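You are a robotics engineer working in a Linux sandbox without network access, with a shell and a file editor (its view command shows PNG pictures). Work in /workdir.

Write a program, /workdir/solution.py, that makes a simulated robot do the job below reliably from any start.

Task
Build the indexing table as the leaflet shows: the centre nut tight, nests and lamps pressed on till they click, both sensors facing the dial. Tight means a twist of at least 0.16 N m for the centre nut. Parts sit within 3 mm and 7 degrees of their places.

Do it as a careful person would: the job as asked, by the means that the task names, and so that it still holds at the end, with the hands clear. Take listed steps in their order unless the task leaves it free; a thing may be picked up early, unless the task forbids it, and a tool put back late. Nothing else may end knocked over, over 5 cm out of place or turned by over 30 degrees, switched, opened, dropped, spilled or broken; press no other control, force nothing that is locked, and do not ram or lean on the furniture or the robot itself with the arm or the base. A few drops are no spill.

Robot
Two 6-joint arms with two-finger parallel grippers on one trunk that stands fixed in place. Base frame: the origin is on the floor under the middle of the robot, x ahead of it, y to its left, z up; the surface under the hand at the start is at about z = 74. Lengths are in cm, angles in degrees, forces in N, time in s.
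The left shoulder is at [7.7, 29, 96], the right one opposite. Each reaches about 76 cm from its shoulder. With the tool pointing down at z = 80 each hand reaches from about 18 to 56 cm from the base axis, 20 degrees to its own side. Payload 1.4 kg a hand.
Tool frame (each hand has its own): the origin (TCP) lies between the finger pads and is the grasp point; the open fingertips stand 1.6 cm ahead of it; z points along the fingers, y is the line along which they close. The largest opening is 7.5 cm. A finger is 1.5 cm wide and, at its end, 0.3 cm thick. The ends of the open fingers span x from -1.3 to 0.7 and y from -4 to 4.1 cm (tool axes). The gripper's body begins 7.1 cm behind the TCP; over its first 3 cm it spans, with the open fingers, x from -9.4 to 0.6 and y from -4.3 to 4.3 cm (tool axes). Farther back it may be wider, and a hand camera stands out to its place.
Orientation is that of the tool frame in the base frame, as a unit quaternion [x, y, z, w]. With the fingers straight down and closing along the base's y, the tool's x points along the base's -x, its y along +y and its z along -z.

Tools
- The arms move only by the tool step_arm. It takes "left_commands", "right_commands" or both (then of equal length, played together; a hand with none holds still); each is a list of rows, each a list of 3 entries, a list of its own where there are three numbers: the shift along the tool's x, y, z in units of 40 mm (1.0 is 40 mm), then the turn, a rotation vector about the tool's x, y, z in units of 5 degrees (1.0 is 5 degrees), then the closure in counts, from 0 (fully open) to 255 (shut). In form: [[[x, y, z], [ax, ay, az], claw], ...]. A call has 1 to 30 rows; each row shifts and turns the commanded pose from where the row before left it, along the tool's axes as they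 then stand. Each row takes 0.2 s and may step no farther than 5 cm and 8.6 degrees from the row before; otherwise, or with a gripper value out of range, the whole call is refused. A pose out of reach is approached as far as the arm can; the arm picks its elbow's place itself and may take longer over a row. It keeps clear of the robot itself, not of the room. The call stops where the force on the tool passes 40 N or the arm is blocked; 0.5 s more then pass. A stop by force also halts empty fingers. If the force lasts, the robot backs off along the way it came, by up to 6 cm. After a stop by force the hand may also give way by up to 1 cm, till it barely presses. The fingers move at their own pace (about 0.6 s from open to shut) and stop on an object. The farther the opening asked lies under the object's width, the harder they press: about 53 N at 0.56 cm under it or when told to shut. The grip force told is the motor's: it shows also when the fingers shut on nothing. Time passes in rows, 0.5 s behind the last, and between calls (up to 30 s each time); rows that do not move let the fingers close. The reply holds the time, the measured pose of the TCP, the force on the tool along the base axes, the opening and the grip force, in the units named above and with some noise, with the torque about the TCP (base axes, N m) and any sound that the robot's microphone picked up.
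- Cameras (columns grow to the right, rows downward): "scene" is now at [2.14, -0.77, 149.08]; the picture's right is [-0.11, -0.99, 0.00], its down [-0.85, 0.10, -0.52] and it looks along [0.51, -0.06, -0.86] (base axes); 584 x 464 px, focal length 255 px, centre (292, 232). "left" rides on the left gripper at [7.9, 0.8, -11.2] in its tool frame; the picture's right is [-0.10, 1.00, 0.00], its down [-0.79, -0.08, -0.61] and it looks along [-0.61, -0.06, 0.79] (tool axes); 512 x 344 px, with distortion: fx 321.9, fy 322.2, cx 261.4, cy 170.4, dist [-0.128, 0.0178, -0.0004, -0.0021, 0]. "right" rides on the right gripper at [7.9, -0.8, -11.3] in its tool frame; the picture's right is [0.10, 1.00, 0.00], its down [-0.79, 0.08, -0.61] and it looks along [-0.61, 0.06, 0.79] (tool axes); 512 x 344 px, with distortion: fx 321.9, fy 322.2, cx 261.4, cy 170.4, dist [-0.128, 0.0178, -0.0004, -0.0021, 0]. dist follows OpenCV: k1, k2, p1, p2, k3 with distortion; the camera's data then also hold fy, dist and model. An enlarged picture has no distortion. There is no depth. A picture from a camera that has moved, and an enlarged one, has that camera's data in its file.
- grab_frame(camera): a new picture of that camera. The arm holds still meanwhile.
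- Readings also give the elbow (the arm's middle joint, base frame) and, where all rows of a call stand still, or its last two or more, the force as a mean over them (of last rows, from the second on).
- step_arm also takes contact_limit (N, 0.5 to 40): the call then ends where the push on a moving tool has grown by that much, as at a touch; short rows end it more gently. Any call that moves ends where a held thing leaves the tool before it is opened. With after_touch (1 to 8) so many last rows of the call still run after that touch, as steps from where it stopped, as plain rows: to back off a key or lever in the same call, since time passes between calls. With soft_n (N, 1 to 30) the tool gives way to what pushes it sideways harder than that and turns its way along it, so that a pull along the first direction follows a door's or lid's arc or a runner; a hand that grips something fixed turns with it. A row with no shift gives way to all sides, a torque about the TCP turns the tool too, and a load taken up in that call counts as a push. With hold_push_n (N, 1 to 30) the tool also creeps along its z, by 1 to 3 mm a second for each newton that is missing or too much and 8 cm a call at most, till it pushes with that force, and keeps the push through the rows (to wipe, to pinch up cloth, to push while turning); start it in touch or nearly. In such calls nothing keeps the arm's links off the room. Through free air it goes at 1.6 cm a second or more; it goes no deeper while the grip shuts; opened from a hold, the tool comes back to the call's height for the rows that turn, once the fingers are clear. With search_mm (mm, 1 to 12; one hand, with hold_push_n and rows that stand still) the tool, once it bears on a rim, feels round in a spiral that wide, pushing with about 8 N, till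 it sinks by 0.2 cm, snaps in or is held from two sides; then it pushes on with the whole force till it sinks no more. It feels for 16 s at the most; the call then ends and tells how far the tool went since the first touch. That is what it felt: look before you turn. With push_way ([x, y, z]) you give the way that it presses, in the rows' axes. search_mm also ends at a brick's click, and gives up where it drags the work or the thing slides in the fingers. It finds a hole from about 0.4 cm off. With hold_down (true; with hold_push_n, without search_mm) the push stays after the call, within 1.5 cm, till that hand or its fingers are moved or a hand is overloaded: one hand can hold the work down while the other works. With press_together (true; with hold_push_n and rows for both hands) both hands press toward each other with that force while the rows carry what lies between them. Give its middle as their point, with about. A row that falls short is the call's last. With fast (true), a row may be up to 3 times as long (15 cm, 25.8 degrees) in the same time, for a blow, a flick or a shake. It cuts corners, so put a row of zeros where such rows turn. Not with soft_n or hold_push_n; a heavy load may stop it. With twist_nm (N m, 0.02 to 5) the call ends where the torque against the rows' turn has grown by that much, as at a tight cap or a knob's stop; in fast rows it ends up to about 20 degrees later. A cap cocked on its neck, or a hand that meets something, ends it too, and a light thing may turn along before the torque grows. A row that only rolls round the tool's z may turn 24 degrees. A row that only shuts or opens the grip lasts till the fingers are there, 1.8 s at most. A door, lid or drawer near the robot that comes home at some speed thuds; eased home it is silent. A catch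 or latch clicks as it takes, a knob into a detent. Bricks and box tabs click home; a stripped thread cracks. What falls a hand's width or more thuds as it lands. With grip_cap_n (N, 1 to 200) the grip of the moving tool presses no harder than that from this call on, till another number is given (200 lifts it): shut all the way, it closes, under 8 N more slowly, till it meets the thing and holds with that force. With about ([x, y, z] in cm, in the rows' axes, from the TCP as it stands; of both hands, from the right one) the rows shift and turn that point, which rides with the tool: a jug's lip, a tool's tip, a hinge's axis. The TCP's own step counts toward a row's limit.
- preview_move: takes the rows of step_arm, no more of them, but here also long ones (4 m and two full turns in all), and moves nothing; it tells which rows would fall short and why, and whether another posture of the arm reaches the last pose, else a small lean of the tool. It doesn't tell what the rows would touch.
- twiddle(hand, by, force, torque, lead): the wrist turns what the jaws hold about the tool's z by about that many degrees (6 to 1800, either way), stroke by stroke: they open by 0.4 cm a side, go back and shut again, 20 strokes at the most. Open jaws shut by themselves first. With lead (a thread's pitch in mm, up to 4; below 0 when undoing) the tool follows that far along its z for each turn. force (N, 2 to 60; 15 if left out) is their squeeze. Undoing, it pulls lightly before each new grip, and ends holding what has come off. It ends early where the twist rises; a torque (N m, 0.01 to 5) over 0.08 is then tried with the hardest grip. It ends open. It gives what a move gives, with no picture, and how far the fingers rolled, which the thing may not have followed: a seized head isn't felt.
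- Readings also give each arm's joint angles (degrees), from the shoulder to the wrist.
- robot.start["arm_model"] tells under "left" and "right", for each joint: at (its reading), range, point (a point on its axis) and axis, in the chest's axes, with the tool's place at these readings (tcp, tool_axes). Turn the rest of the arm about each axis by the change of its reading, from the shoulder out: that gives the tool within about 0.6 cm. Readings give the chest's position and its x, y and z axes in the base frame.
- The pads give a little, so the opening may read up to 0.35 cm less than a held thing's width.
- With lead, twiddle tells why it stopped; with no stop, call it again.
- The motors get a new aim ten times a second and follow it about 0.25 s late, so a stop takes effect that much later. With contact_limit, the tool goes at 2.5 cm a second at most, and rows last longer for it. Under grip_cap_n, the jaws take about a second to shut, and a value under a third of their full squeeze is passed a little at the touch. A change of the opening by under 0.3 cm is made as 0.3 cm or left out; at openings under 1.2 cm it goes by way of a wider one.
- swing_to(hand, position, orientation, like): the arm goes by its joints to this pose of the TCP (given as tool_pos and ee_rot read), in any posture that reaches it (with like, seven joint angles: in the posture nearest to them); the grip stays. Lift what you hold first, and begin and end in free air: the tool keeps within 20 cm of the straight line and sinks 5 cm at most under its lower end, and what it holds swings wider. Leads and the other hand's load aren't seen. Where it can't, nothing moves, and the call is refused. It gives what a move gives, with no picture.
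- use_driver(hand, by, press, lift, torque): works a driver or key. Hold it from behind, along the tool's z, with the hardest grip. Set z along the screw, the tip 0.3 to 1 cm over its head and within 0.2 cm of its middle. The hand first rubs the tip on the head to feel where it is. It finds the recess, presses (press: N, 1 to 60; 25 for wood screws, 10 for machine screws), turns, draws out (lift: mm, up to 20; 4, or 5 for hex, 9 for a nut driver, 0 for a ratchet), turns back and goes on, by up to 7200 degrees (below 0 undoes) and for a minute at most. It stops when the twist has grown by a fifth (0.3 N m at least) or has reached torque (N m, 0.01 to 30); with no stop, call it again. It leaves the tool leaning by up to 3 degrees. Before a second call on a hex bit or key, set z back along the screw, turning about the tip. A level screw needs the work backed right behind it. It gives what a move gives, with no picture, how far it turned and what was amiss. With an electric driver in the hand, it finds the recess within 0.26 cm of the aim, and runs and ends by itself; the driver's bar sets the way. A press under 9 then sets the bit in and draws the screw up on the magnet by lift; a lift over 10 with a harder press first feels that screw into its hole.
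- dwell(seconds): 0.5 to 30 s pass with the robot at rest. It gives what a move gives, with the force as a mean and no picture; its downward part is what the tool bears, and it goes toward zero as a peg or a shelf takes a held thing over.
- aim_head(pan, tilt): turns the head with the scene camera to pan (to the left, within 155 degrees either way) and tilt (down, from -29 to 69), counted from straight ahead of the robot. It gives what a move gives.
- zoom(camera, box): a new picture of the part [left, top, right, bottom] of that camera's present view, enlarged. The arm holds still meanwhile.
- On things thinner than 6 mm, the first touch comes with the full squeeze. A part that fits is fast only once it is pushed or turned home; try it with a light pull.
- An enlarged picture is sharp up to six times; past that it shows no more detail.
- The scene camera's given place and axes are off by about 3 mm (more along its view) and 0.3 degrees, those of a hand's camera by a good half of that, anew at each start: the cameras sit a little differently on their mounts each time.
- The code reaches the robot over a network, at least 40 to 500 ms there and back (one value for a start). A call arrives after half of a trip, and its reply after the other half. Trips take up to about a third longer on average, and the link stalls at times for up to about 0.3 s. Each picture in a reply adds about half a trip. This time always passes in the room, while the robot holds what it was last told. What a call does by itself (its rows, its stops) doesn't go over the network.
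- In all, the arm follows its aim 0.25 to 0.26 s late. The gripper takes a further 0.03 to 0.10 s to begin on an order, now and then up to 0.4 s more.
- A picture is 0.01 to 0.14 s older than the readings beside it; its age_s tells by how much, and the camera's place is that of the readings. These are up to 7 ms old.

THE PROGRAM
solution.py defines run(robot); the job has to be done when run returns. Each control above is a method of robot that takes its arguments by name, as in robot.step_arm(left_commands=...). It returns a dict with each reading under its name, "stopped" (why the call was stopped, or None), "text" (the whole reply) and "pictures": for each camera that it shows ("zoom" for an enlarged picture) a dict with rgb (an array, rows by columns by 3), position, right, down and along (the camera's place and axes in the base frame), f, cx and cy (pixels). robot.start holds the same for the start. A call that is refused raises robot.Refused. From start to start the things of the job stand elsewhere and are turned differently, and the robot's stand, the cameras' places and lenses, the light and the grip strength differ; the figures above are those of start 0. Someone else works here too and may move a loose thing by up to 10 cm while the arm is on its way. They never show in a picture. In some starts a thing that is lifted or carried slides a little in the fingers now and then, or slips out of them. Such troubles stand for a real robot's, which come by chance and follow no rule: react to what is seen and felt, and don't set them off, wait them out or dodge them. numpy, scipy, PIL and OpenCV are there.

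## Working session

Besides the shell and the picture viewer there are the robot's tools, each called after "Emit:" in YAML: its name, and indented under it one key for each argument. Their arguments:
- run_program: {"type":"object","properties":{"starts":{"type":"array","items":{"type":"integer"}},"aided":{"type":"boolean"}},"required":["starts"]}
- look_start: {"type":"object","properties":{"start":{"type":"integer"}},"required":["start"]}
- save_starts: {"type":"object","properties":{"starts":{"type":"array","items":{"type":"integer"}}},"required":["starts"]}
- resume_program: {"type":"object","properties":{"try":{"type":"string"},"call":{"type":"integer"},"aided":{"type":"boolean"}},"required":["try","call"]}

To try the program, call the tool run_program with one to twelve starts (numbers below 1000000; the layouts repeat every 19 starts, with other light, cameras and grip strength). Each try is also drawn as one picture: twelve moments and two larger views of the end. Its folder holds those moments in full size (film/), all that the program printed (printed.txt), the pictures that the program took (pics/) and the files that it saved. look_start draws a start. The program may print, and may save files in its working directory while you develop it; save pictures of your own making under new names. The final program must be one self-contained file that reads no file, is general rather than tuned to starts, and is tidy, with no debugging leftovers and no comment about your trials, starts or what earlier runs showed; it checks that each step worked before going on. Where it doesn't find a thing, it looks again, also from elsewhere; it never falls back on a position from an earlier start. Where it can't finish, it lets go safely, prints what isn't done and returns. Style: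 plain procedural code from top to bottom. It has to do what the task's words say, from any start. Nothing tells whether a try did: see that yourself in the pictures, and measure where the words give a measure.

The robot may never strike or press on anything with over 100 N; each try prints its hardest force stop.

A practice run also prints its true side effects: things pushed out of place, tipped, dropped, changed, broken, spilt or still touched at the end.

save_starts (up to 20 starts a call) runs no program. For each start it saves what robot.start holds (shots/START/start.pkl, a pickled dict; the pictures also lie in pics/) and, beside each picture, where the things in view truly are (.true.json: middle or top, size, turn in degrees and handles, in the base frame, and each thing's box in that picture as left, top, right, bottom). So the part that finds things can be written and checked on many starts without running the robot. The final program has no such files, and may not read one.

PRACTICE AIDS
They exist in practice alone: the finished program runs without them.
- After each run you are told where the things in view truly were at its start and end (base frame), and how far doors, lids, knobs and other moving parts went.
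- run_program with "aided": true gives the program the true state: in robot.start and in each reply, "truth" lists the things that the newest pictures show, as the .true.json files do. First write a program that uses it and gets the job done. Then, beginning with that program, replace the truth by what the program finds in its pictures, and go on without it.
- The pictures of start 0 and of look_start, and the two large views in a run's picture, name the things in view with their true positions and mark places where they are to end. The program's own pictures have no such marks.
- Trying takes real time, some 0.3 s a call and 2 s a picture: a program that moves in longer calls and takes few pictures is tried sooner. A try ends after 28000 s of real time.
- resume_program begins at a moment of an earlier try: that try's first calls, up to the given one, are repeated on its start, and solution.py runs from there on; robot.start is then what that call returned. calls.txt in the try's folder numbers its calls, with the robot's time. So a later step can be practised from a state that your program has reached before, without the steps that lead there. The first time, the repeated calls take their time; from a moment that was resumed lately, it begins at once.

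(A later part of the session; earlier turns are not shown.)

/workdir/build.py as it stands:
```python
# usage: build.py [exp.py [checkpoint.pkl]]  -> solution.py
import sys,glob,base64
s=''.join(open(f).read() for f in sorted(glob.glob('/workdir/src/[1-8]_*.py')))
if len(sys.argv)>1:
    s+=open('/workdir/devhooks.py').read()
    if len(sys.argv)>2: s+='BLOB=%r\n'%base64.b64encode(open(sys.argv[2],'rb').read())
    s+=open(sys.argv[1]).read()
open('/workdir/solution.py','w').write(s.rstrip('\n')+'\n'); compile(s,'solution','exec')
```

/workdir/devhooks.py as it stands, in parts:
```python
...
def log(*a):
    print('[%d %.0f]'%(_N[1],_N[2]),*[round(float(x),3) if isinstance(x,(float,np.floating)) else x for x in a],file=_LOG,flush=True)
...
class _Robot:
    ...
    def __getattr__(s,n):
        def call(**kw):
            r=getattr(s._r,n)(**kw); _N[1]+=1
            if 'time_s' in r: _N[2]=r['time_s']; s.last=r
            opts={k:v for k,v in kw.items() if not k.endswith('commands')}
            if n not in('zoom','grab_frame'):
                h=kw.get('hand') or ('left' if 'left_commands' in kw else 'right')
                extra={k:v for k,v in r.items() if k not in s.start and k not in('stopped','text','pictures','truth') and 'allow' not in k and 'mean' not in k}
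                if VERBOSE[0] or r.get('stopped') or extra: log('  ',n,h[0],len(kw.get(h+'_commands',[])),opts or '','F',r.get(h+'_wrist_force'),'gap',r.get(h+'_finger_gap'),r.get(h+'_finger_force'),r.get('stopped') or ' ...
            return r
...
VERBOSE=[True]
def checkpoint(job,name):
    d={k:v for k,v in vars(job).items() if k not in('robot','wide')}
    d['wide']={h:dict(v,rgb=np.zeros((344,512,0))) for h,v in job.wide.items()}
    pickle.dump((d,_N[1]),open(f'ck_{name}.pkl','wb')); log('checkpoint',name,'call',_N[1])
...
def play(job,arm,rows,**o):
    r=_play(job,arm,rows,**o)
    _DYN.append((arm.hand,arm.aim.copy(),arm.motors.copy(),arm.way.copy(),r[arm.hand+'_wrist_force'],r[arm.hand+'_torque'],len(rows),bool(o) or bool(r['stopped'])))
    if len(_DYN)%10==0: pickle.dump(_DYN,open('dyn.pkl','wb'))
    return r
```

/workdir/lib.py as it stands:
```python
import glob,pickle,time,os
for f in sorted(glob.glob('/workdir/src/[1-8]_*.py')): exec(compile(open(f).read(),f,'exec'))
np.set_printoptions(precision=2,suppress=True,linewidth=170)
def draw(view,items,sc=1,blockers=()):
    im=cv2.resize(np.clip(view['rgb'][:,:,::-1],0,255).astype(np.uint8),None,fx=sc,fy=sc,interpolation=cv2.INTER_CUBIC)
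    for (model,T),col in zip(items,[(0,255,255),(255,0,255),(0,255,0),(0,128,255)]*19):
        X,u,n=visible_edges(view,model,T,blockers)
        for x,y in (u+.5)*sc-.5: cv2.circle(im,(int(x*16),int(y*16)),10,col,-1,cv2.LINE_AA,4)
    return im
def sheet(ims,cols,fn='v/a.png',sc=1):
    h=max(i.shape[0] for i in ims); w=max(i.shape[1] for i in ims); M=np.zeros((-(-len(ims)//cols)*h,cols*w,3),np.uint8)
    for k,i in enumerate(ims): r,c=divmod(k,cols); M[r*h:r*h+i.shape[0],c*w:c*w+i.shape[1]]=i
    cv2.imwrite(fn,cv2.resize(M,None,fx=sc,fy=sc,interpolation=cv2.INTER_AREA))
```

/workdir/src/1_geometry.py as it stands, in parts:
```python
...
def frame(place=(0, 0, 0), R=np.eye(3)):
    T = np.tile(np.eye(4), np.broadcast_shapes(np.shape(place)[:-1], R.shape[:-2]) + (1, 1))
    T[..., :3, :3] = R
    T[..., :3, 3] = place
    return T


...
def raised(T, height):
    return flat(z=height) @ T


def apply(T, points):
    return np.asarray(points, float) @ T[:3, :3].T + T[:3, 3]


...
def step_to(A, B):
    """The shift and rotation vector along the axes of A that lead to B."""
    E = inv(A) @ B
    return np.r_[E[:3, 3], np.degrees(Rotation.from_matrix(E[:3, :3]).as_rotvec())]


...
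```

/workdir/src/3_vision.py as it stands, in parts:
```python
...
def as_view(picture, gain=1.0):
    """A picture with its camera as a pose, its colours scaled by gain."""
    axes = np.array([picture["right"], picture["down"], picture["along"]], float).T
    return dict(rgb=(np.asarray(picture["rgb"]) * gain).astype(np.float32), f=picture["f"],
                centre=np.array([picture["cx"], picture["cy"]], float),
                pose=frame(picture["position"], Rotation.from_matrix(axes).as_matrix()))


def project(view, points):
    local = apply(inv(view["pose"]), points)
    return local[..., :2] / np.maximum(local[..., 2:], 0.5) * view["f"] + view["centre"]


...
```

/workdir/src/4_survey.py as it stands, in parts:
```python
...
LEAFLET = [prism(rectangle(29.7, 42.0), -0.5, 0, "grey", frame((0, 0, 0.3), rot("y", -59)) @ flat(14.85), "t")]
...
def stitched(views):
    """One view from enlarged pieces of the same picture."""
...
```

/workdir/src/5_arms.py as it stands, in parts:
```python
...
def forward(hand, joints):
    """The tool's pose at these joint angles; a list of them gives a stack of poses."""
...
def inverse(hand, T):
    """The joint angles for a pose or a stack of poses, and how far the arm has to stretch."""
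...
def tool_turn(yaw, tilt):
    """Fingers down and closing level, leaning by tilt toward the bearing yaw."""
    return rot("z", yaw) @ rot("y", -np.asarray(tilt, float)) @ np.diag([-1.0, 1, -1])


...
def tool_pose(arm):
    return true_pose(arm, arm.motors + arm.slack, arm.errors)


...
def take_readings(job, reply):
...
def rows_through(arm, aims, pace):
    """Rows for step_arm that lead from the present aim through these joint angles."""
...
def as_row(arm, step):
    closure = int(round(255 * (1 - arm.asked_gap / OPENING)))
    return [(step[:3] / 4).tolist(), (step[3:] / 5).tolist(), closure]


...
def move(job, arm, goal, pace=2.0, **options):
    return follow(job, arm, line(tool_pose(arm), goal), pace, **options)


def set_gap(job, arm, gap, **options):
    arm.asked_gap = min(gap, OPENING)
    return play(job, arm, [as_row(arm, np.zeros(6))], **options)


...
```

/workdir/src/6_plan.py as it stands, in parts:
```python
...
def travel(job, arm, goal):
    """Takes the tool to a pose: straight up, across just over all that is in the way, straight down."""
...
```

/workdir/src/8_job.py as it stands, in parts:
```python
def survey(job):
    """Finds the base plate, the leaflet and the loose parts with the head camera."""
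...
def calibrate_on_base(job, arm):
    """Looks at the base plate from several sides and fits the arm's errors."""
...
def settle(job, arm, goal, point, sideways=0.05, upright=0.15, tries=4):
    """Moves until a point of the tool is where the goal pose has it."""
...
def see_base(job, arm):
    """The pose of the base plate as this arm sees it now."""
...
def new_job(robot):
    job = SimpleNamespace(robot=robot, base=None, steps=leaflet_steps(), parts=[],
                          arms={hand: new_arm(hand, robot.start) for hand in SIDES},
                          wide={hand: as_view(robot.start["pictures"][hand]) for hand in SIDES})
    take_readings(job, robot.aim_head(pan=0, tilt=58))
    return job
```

```bash
cd /workdir && ls . runs runs/011_start0 shots start0/pics | head -150 && cat t4.py t5.py && cat runs/011_start0/log.txt | tail -70
```

```text
.:
a1.py
a2.py
a3.py
a4.py
a5.py
build.py
cal.pkl
cal2.pkl
dev.py
devhooks.py
dims.py
e1.py
e2.py
e3.py
e4.py
lib.py
mont.py
pics
runs
shots
solution.py
src
start0
t1.py
t2.py
t3.py
t4.py
t5.py
t6.py
t7.py
v
vis.py
x1.py
x2.py

runs:
002_start0
003_start3
004_start3
005_start3
006_start14
006_start3
006_start7
007_start7
008_start7
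009_start0
009_start1
009_start2
009_start3
009_start4
009_start5
009_start6
009_start7
009_start8
009_start9
010_start10
010_start11
010_start12
010_start13
010_start14
010_start15
010_start16
010_start17
010_start18
011_start0
012_start5

runs/011_start0:
calls.txt
ck_cal.pkl
ck_hover.pkl
f
film
film.png
log.txt
pics
printed.txt
solution.py

shots:
0
1
10
11
12
13
14
15
16
17
18
2
3
4
5
6
7
8
9
lay0.pkl
lay1.pkl
lay10.pkl
lay11.pkl
lay12.pkl
lay13.pkl
lay14.pkl
lay15.pkl
lay16.pkl
lay17.pkl
lay18.pkl
lay2.pkl
lay3.pkl
lay4.pkl
lay5.pkl
lay6.pkl
lay7.pkl
lay8.pkl
lay9.pkl

start0/pics:
000_left.json
000_left.png
000_right.json
000_right.png
000_scene.json
000_scene.png
from lib import *
import sys
W=list(KINDS)+['nest']*3+['post','sensor']
out={}
for s in map(int,sys.argv[1:]):
    d=glob.glob(f'runs/0[01][09]_start{s}')[0]
    P=pickle.load(open(d+'/pics.pkl','rb')); tr=pickle.load(open(d+'/truth.pkl','rb')); t0=time.time()
    g=bench_gain(as_view(P[0])); wide=as_view(P[0],g); v=stitched([as_view(p,g) for p in P if p['tag']=='tile'])
    b=find_base(v); base=flat(*b['pose'][:2,3],PLATE_Z,yaw_of(b['pose'])); E=base@inv(b['pose'])
    for w in(wide,v): w['pose']=E@w['pose']
    lf=find_leaflet(wide,base); bench=find_bench(wide,base); t1=time.time()
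    parts=find_parts(v,W,bench,placed(BASE,base)+placed(LEAFLET,lf['pose']))
    real=[p for p in parts if p[1] is not None]
    errs=[]
    for t in tr:
        errs.append(min((p[1]@flat(1.0 if p[0]=='crank' else .45 if p[0]=='sensor' else 0))[:2,3]-t['centre'][:2] for p in real) if 0 else sorted([(p[1]@flat(1.0 if p[0]=='crank' else .45 if p[0]=='sensor' else 0))[:2,3]-t['centre'][:2] for p in real],key=norm)[0])
    errs=np.array(errs)
    print(s,'bench',(inv(base)@bench)[:2,3],'n',len(real),'err',errs.mean(0),norm(errs-errs.mean(0)).max().round(2),'t %.1f %.1f'%(t1-t0,time.time()-t1))
    if len(real)<20: print('   MISSING',[k for k in set(W) if [p[0] for p in real].count(k)<W.count(k)])
    pickle.dump(dict(base=base,leaflet=lf['pose'],bench=bench,parts=[p[:2] for p in real]),open(f'shots/lay{s}.pkl','wb'))
sheet([draw(v,[(KINDS[p[0]]['model'],p[1]) for p in real]+[(BASE,base),(LEAFLET,lf['pose'])])],1,sc=.8)
from lib import *
import sys
for s in map(int,sys.argv[1:]):
    L=pickle.load(open(f'shots/lay{s}.pkl','rb')); t0=time.time()
    job=SimpleNamespace(base=L['base'],leaflet=L['leaflet'],bench=L['bench'],parts=[SimpleNamespace(kind=k,pose=T,done=False) for k,T in L['parts']])
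    steps=leaflet_steps(); out=[]
    for st in steps.values():
        seat=(job.base if st.on is None else steps[st.on].seat_w)@st.seat; st.seat_w=seat
        txt=''
        for _ in range(3):
            c=[(plan_carry(job,p,seat,st.rise),p) for p in job.parts if p.kind==st.kind and not p.done]
            ok=[x for x in c if x[0] is not None]
            if not ok: txt+='FAIL r=%.0f'%min(norm(c[0][1].pose[:2,3]-shoulder(h)[:2]) for h in SIDES); part=c[0][1]; break
            pl,part=min(ok,key=lambda x:x[0].cost)
            tilt=np.degrees(np.arcsin(pl.grip[2,0]))*-1
            txt+=f'{pl.hand[0]}{tilt:.0f}'+('>' if pl.spot is not None else f'({pl.cost:.1f})')
            if pl.spot is None: break
            part.pose=pl.spot
        part.pose=seat; part.done=True; out.append(st.kind.split()[0][:5]+':'+txt)
    print(s,'%.0fs'%(time.time()-t0),' '.join(out))
[15 19]    fit 1 model share 0.83 n 361 [ 0.24 -0.24  0.08  1.12 -0.3   0.47]
[16 22]    step_arm l 9  F [1.4, -1.1, 1.4] gap 7.5 0.1  {"left joints allow a turn about the tool's z of": [50.0, -190.0]}
[17 22]    fit 2 model share 0.91 n 245 [ 0.09 -0.53 -0.16 -0.02  0.24  0.21]
[18 25]    step_arm l 7  F [3.1, -1.4, 0.2] gap 7.5 0.0  {"left joints allow a turn about the tool's z of": [90.0, -150.0]}
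[19 25]    fit 3 model share 0.86 n 323 [ 0.17 -0.43 -0.05 -0.06  0.16 -0.02]
[20 28]    step_arm l 8  F [0.3, 1.2, -0.2] gap 7.5 0.0  {"left joints allow a turn about the tool's z of": [140.0, -100.0]}
[21 28]    fit 4 model share 0.80 n 358 [ 0.31  0.08  0.04  0.02  0.05 -0.28]
[22 30]    step_arm l 6  F [0.4, -0.7, 0.2] gap 7.5 0.1  {"left joints allow a turn about the tool's z of": [180.0, -50.0]}
[23 30]    fit 5 model share 0.85 n 343 [-0.03 -0.04  0.09 -0.16 -0.03  0.09]
[23 30] left [ 0.79 -0.05  0.25 -0.59  0.96 -0.83 -0.75 -0.16 -0.    0.2   0.26  0.06  0.05  0.14  0.13 -0.05  0.07  0.03]
[24 35]    step_arm l 22  F [1.2, 2.2, 1.3] gap 7.5 0.0  {"left joints allow a turn about the tool's z of": [110.0, -140.0]}
[25 40]    step_arm r 20  F [0.3, 0.3, 1.1] gap 7.5 0.0  {"right joints allow a turn about the tool's z of": [120.0, -120.0]}
[27 40]    fit 6 model share 0.81 n 388 [ 0.07  0.13  0.3   0.52  0.01 -1.37]
[28 43]    step_arm r 9  F [-4.3, -4.2, -1.0] gap 7.5 0.1  {"right joints allow a turn about the tool's z of": [50.0, -190.0]}
[29 43]    fit 7 model share 0.90 n 318 [ 0.05  0.03  0.1  -0.58  0.03 -0.3 ]
[30 45]    step_arm r 7  F [2.9, 3.6, 1.2] gap 7.5 0.1  {"right joints allow a turn about the tool's z of": [90.0, -150.0]}
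[31 45]    fit 8 model share 0.90 n 386 [ 0.3   0.13  0.09  0.15 -0.16 -0.14]
[32 48]    step_arm r 7  F [-3.5, -2.0, -0.4] gap 7.5 0.1  {"right joints allow a turn about the tool's z of": [140.0, -100.0]}
[33 48]    fit 9 model share 0.81 n 364 [ 0.08  0.28 -0.11  0.02  0.19  0.12]
[34 50]    step_arm r 6  F [3.4, 1.2, -0.1] gap 7.5 0.2  {"right joints allow a turn about the tool's z of": [180.0, -50.0]}
[35 50]    fit 10 model share 0.88 n 269 [0.03 0.41 0.01 0.22 0.12 0.22]
[35 50] right [-0.13  0.   -0.08 -0.06  0.06 -1.64 -0.46  0.14 -0.32  0.1   0.26  0.05  0.07 -0.08 -0.1   0.3   0.05 -0.  ]
[36 56]    step_arm r 22  F [1.3, -1.8, 0.7] gap 7.5 0.0  {"right joints allow a turn about the tool's z of": [130.0, -110.0]}
[36 56] checkpoint cal call 36
[37 60]    step_arm l 18  F [-0.2, -0.6, 0.8] gap 4.39 0.0  {"left joints allow a turn about the tool's z of": [130.0, -100.0]}
[38 60]    fit 11 tall bush share 0.40 n 60 [ 0.05 -0.   -0.08 -0.    0.    0.  ]
[39 62]    step_arm l 3  F [-3.7, 1.6, 0.9] gap 4.39 0.0  {"left joints allow a turn about the tool's z of": [130.0, -110.0]}
[40 63]    step_arm l 2  F [0.4, -0.2, 0.2] gap 4.39 0.1  {"left joints allow a turn about the tool's z of": [130.0, -100.0]}
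[41 64]    step_arm l 1  F [-0.2, -0.3, 1.6] gap 2.64 52.8  {'left_mean force': [-0.29, -0.01, 2.06], 'right_mean force': [0.78, -1.57, 0.84], "left joints allow a turn about the tool's z of": [130.0, -100.0]}
[41 64] pick True
[42 66]    step_arm l 11  F [2.8, -2.5, 0.2] gap 2.64 53.3  {"left joints allow a turn about the tool's z of": [150.0, -80.0]}
[43 66]    fit 12 tall bush share 0.40 n 43 [-0.02  0.   -0.06 -0.3   0.55  0.  ]
[43 66] hold [ 0.25  0.1  -0.05 -0.3   0.55  0.  ] [0.27 0.1  2.46]
[44 66]    fit 13 model share 0.85 n 291 [ 0.17 -0.17  0.02 -0.2  -0.06 -0.08]
[44 66] part rel [-0.23  0.28  9.41  0.29  1.64 -0.07]
[45 68]    step_arm l 2  F [3.3, -1.9, -0.5] gap 2.64 52.8  {"left joints allow a turn about the tool's z of": [150.0, -80.0]}
[46 68]    fit 14 model share 0.81 n 286 [-0.01  0.04  0.02  0.1   0.05  0.03]
[46 68] part rel [0.21 0.08 8.74 0.19 0.5  0.06]
[47 69]    step_arm l 2  F [3.7, -2.0, 0.3] gap 2.64 53.7  {"left joints allow a turn about the tool's z of": [160.0, -80.0]}
[48 69]    fit 15 model share 0.82 n 286 [-0.01  0.05  0.01  0.1   0.05  0.03]
[48 69] part rel [ 0.06 -0.11  8.82 -0.24 -0.31 -0.12]
[49 71]    step_arm l 3  F [2.6, -1.2, 0.9] gap 2.64 53.2  {"left joints allow a turn about the tool's z of": [160.0, -80.0]}
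[50 71]    fit 16 model share 0.85 n 274 [ 0.04 -0.    0.05  0.04  0.05 -0.01]
[50 71] part rel [-0.07  0.04  8.01  0.09  0.03  0.14]
[50 71] checkpoint hover call 50
[51 72]    step_arm l 2  F [-0.5, 0.7, -0.8] gap 2.64 53.1  {"left joints allow a turn about the tool's z of": [150.0, -80.0]}
[51 72] 7.2 part rel [-0.12  0.03  7.    0.19  0.55 -0.08] lag [ 0.14  0.24  0.37 -0.46  0.09  0.21]
[52 73]    step_arm l 2  F [0.5, -1.9, 0.1] gap 2.64 53.0  {"left joints allow a turn about the tool's z of": [150.0, -80.0]}
[52 73] 6.6 part rel [-0.21  0.12  6.51  0.1   0.38  0.03] lag [ 0.13 -0.3  -0.1  -0.53 -0.4  -0.24]
[53 74]    step_arm l 3  F [-0.9, 1.2, 0.1] gap 2.64 53.2  {"left joints allow a turn about the tool's z of": [150.0, -80.0]}
[53 74] 6.0 part rel [-0.2   0.13  5.87  0.22  0.49  0.1 ] lag [ 0.19  0.75 -0.19 -0.89 -0.49 -0.17]
[54 75]    step_arm l 2  F [-3.1, 2.0, -0.9] gap 2.64 52.9  {"left joints allow a turn about the tool's z of": [150.0, -80.0]}
[54 75] 5 part rel [-0.22  0.15  4.82  0.38  0.68 -0.03] lag [ 0.15  0.38  0.11 -1.59 -0.65  0.23]
[55 76]    step_arm l 3  F [1.7, -1.0, -1.3] gap 2.64 52.9  {"left joints allow a turn about the tool's z of": [150.0, -80.0]}
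[55 76] 3 part rel [-0.19  0.13  2.58  0.21  0.42 -0.25] lag [ 0.18  0.15 -0.44 -1.25 -0.82  0.01]
[56 78]    step_arm l 3  F [-1.6, 0.7, 0.3] gap 2.64 52.7  {"left joints allow a turn about the tool's z of": [150.0, -80.0]}
[56 78] 1 part rel [-0.17  0.09  1.38 -0.02  0.24  0.1 ] lag [ 0.22  0.72 -0.6  -1.87 -0.85 -0.16]
[57 79]    step_arm l 3  F [-2.7, 1.2, 0.5] gap 2.64 52.3  {"left joints allow a turn about the tool's z of": [150.0, -80.0]}
[57 79] 0.3 part rel [-0.2   0.13  0.16  0.26  0.56 -0.09] lag [ 0.22  0.51 -0.48 -2.37 -1.03  0.17]
[58 80]    step_arm l 2  F [-1.2, -1.2, 2.8] gap 2.64 52.9  {"left joints allow a turn about the tool's z of": [150.0, -80.0]}
[58 80] 0 part rel [-0.17  0.1   0.07  0.17  0.43 -0.09] lag [ 0.19  0.51 -0.35 -2.98 -1.19 -0.4 ]
[59 81]    step_arm l 2  F [-0.4, -0.8, 5.7] gap 2.64 52.8  {"left joints allow a turn about the tool's z of": [150.0, -80.0]}
[59 81] -0.3 part rel [-0.13  0.12  0.07  0.23  0.36 -0.05] lag [ 0.26  0.79  0.05 -4.08 -1.15 -0.44]
[60 82]    step_arm l 2  F [-3.2, 0.6, 7.1] gap 2.64 53.2  {"left joints allow a turn about the tool's z of": [150.0, -80.0]}
[60 82] -0.6 part rel [-0.13  0.11  0.01  0.23  0.36 -0.05] lag [ 0.22  1.27  0.64 -5.56 -1.16 -0.55]
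[61 82]    fit 17 tall bush share 0.52 n 42 [ 0.05  0.02 -0.    0.2  -0.45 -0.  ]
[61 82] hold [ 0.12 -0.05 -0.    0.2  -0.45 -0.  ]
[62 83]    step_arm l 1  F [-0.3, 0.2, 1.2] gap 4.44 0.0  {'left_mean force': [-1.27, 0.2, 2.56], 'right_mean force': [0.47, -1.11, 0.46], "left joints allow a turn about the tool's z of": [150.0, -80.0]}
[63 85]    step_arm l 7  F [-1.1, -0.5, -1.4] gap 4.44 0.0  {"left joints allow a turn about the tool's z of": [150.0, -80.0]}
[64 85]    fit 18 model share 0.81 n 340 [-0.    0.04 -0.03  0.11  0.09 -0.  ]
```

View /workdir/start0/pics/000_scene.png

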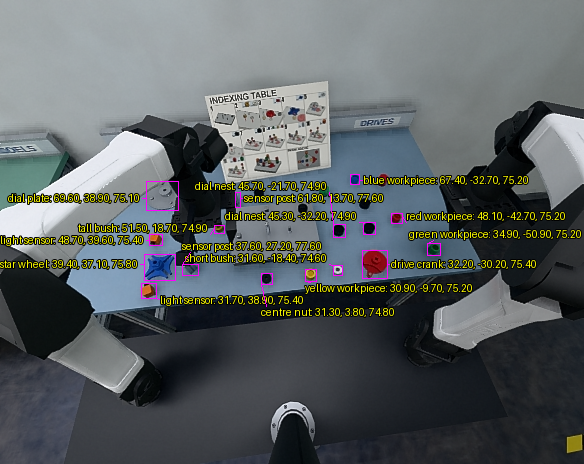

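```bash
cd /workdir && cat > t8.py <<'E'
from lib import *
P=pickle.load(open('runs/009_start3/pics.pkl','rb'))
L=[p for p in P if p['tag']=='leaf']; print(len(L),[p['rgb'].shape for p in L])
v=stitched([as_view(p) for p in L]) if len(L)>1 else as_view(L[0])
cv2.imwrite('v/a.png',cv2.resize(v['rgb'][:,:,::-1].astype(np.uint8),None,fx=1.6 if len(L)==1 else 1,fy=1.6 if len(L)==1 else 1,interpolation=cv2.INTER_CUBIC))
E
python3 t8.py; ls v
```

```text
1 [(464, 584, 3)]
a.png
b.png
```

View /workdir/v/a.png

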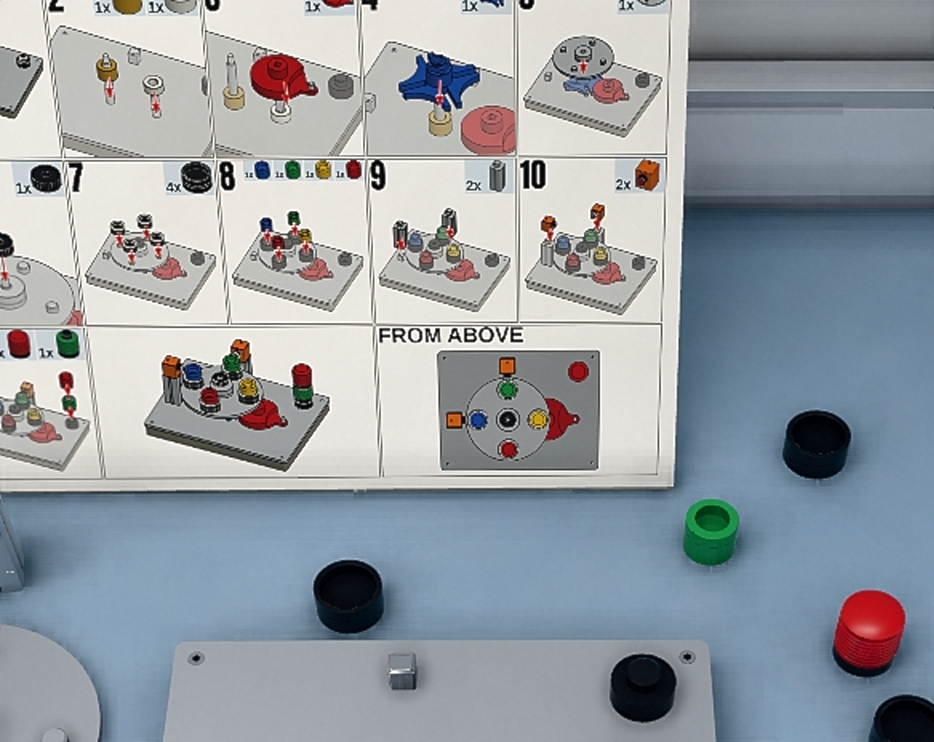

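```bash
cd /workdir && cat > t8.py <<'E'
from lib import *
ims=[]
for s in range(19):
    d=glob.glob(f'runs/0[01][09]_start{s}')[0]
    P=pickle.load(open(d+'/pics.pkl','rb')); L=pickle.load(open(f'shots/lay{s}.pkl','rb'))
    v=stitched([as_view(p) for p in P if p['tag']=='tile'])
    T=L['leaflet']@LEAFLET[0]['pose']
    a,b=np.meshgrid(np.linspace(21,-21,300),np.linspace(-5,-15,80))
    px=project(v,apply(T,np.stack([b,a,0*a],-1)))
    ims.append(cv2.remap(v['rgb'],px.astype(np.float32),None,cv2.INTER_LINEAR)[:,:,::-1].clip(0,255).astype(np.uint8))
sheet(ims,3,sc=1.4)
E
python3 t8.py
```

```text
(no output)
```

View /workdir/v/a.png

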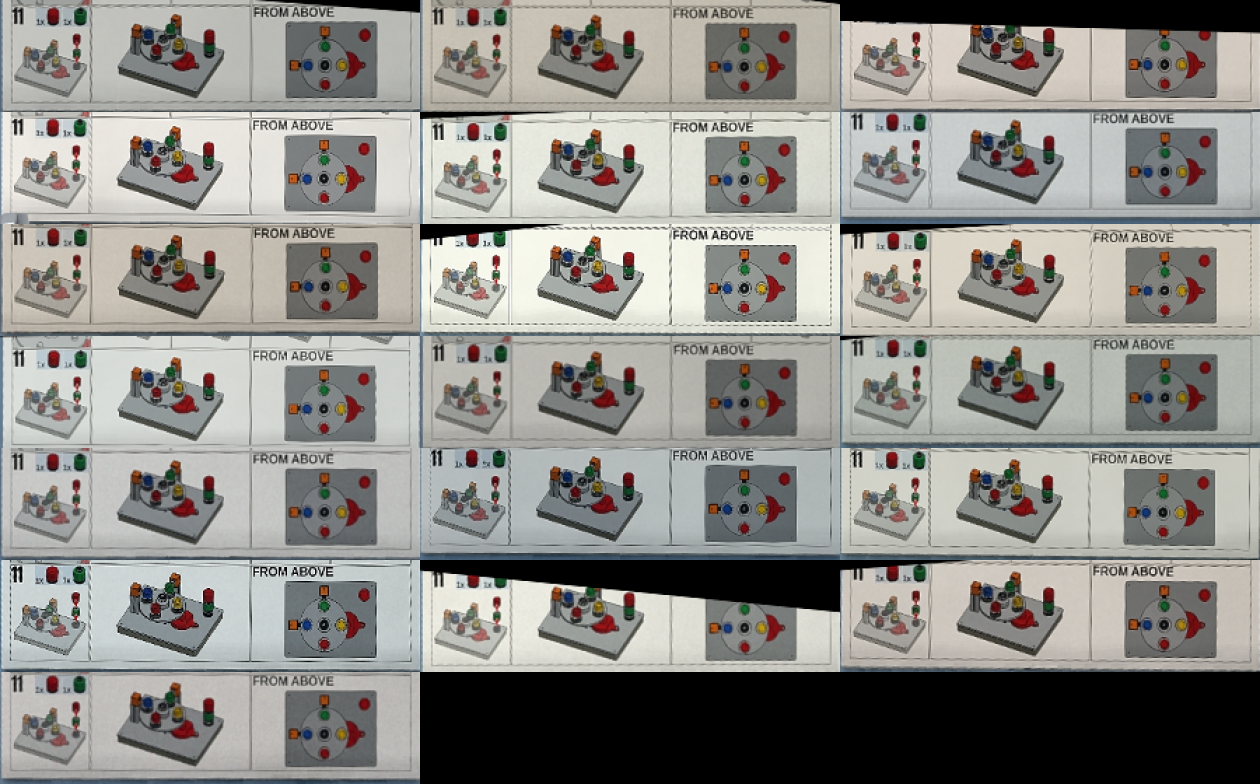

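```bash
cd /workdir && cat > x3.py <<'E'
def run(robot):
    robot=_Robot(robot); VERBOSE[0]=False
    job=new_job(robot); survey(job); log('base',job.base[:3,3],len(job.parts))
    arm=job.arms['left']; calibrate_on_base(job,arm); checkpoint(job,'cal')
    D=[]
    def rec(tag,r): D.append((tag,arm.aim.copy(),arm.motors.copy(),r['left_wrist_force'],r['left_torque'],r.get('left_mean force'),r['stopped']))
    def to_aim(a,tag):
        rows=rows_through(arm,[a],2.0); arm.aim=np.array(a); r=play(job,arm,rows+[as_row(arm,np.zeros(6))]*2); rec(tag,r); return r
    T=frame(apply(job.base,(0,0,6.0)),tool_turn(-30,10))
    arm.asked_gap=3; travel(job,arm,raised(T,5)); settle(job,arm,T,(0,0,0)); set_gap(job,arm,0)
    a0=arm.aim.copy()
    for j,d in enumerate((1.5,1.8,2,4,4,6)):
        for s in(.5,1,0,-.5,-1,0):
            a=a0.copy(); a[j]+=s*d; r=to_aim(a,'grip%d'%j)
            if r['stopped']: log('STOP',r['text'])
    set_gap(job,arm,3); move(job,arm,raised(T,6)); see_base(job,arm)
    r=robot.preview_move(left_commands=[[[0,0,0],[0,0,0],0]]); log(r['text']); log({k:v for k,v in r.items() if k!='text'})
    # press on plate
    P=frame(apply(job.base,(-6,5,1.7)),tool_turn(-30,25)); arm.asked_gap=0.0
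    travel(job,arm,raised(P,3)); settle(job,arm,raised(P,1),(0,0,0))
    def state(tag):
        log(tag,'rel',step_to(P,tool_pose(arm)),'world',tool_pose(arm)[:3,3]-P[:3,3],'lag',arm.aim-arm.motors,'F',arm.force)
    state('before')
    a0=arm.aim.copy()
    for z in(-1,-1.5,-2,-2.5,-3,-3.5,-4,-5,-3,-2,0):
        a=inverse('left',raised(forward('left',a0),z))[0]; r=to_aim(a,'press'); state('z%.1f'%z)
        if r['stopped']: log('STOP',r['text']); break
    down=(tool_pose(arm)[:3,:3].T@[0,0,-1]).tolist(); zero=as_row(arm,np.zeros(6))
    def probe(tag):
        # a circle in free air tells the aim: mean of readings on ways up and down
        up=as_row(arm,np.r_[forward('left',arm.motors)[:3,:3].T@[0,0,2.0],0,0,0])
        r=play(job,arm,[up,up]); rec(tag+'up',r); m1=arm.motors.copy()
        dn=[[-x for x in up[0]],up[1],up[2]]
        r=play(job,arm,[up,dn]); rec(tag+'dn',r); m2=arm.motors.copy()
        est=raised(forward('left',(m1+m2)/2),-4); log(tag,'aim now - aim before',step_to(forward('left',a0),est),'world',est[:3,3]-forward('left',a0)[:3,3])
        r=robot.swing_to(hand='left',position=forward('left',a0)[:3,3].tolist(),orientation=Rotation.from_matrix(forward('left',a0)[:3,:3]).as_quat().tolist()); take_readings(job,r); arm.aim=a0.copy(); state('swung'); log(r['text'][-300:])
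    probe('plain')
    r=play(job,arm,[zero]*10,hold_push_n=15,push_way=down); rec('hp',r); state('hold_push'); log(r['text']); probe('hp')
    r=play(job,arm,[zero]*20,hold_push_n=25,push_way=down); rec('hp',r); state('hold_push25'); log(r['text'][-400:]); 
    r=play(job,arm,[zero]*3); state('after'); probe('hp25')
    row=as_row(arm,np.r_[np.array(down)*.3,0,0,0])
    r=play(job,arm,[row]*12,contact_limit=6); rec('cl',r); state('contact'); log(r['text'][-400:]); probe('cl')
    r=play(job,arm,[zero]*5,hold_push_n=15,push_way=down,search_mm=3); rec('se',r); state('search'); log(r['text'][-500:]); probe('se')
    move(job,arm,raised(P,8)); see_base(job,arm)
    pickle.dump(D,open('press.pkl','wb'))
E
sed -i "s/extra={k:v for k,v in r.items() if k not in s.start and k not in('stopped','text','pictures','truth') and 'allow' not in k and 'mean' not in k}/extra={k:v for k,v in r.items() if k not in s.start and k not in('stopped','text','pictures','truth') and 'allow' not in k and 'mean' not in k}/" devhooks.py; python3 build.py x3.py
```

```text
(no output)
```

Emit:
run_program:
  starts: [0]

```text
start 0: the program ran to its end; ended at 158 s after 107 calls; force stops 0; side effects: none; picture: runs/013_start0/film.png
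truly, at the start (base frame, cm): short bush middle [31.6, -18.4, 74.6], turned 41.0 degrees; tall bush middle [51.5, 18.7, 74.9], turned -76.0 degrees; drive crank middle [32.2, -30.2, 75.4], turned 146.0 degrees; star wheel middle [39.4, 37.1, 75.8], turned 179.0 degrees; dial plate middle [69.6, 38.9, 75.1], turned -157.0 degrees; red workpiece middle [48.1, -42.7, 75.2], turned -153.0 degrees; yellow workpiece middle [30.9, -9.7, 75.2], turned 45.0 degrees; green workpiece middle [34.9, -50.9, 75.2], turned 61.0 degrees; blue workpiece middle [67.4, -32.7, 75.2], turned -131.0 degrees; sensor post middle [37.6, 27.2, 77.6], turned 137.0 degrees; light sensor middle [48.7, 39.6, 75.4], turned -104.0 degrees; sensor post middle [61.8, 13.7, 77.6], turned -41.0 degrees; light sensor middle [31.7, 38.9, 75.4], turned 109.0 degrees; centre nut middle [31.3, 3.8, 74.8], turned 169.0 degrees; dial nest middle [45.3, -32.2, 74.9], turned 119.0 degrees; dial nest middle [45.7, -21.7, 74.9], turned 49.0 degrees
truly, at the end (base frame, cm): short bush middle [31.6, -18.4, 74.6], turned 41.0 degrees; tall bush middle [51.5, 18.7, 74.9], turned -76.0 degrees; drive crank middle [32.2, -30.2, 75.4], turned 146.0 degrees; star wheel middle [39.4, 37.1, 75.8], turned 179.0 degrees; dial plate middle [69.6, 38.9, 75.1], turned -157.0 degrees; red workpiece middle [48.1, -42.7, 75.2], turned -153.0 degrees; yellow workpiece middle [30.9, -9.7, 75.2], turned 45.0 degrees; green workpiece middle [34.9, -50.9, 75.2], turned 61.0 degrees; blue workpiece middle [67.4, -32.7, 75.2], turned -131.0 degrees; sensor post middle [37.6, 27.2, 77.6], turned 137.0 degrees; light sensor middle [48.7, 39.6, 75.4], turned -104.0 degrees; sensor post middle [61.8, 13.7, 77.6], turned -41.0 degrees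; light sensor middle [31.7, 38.9, 75.4], turned 109.0 degrees; centre nut middle [31.3, 3.8, 74.8], turned 169.0 degrees; dial nest middle [45.3, -32.2, 74.9], turned 119.0 degrees; dial nest middle [45.7, -21.7, 74.9], turned 49.0 degrees
```

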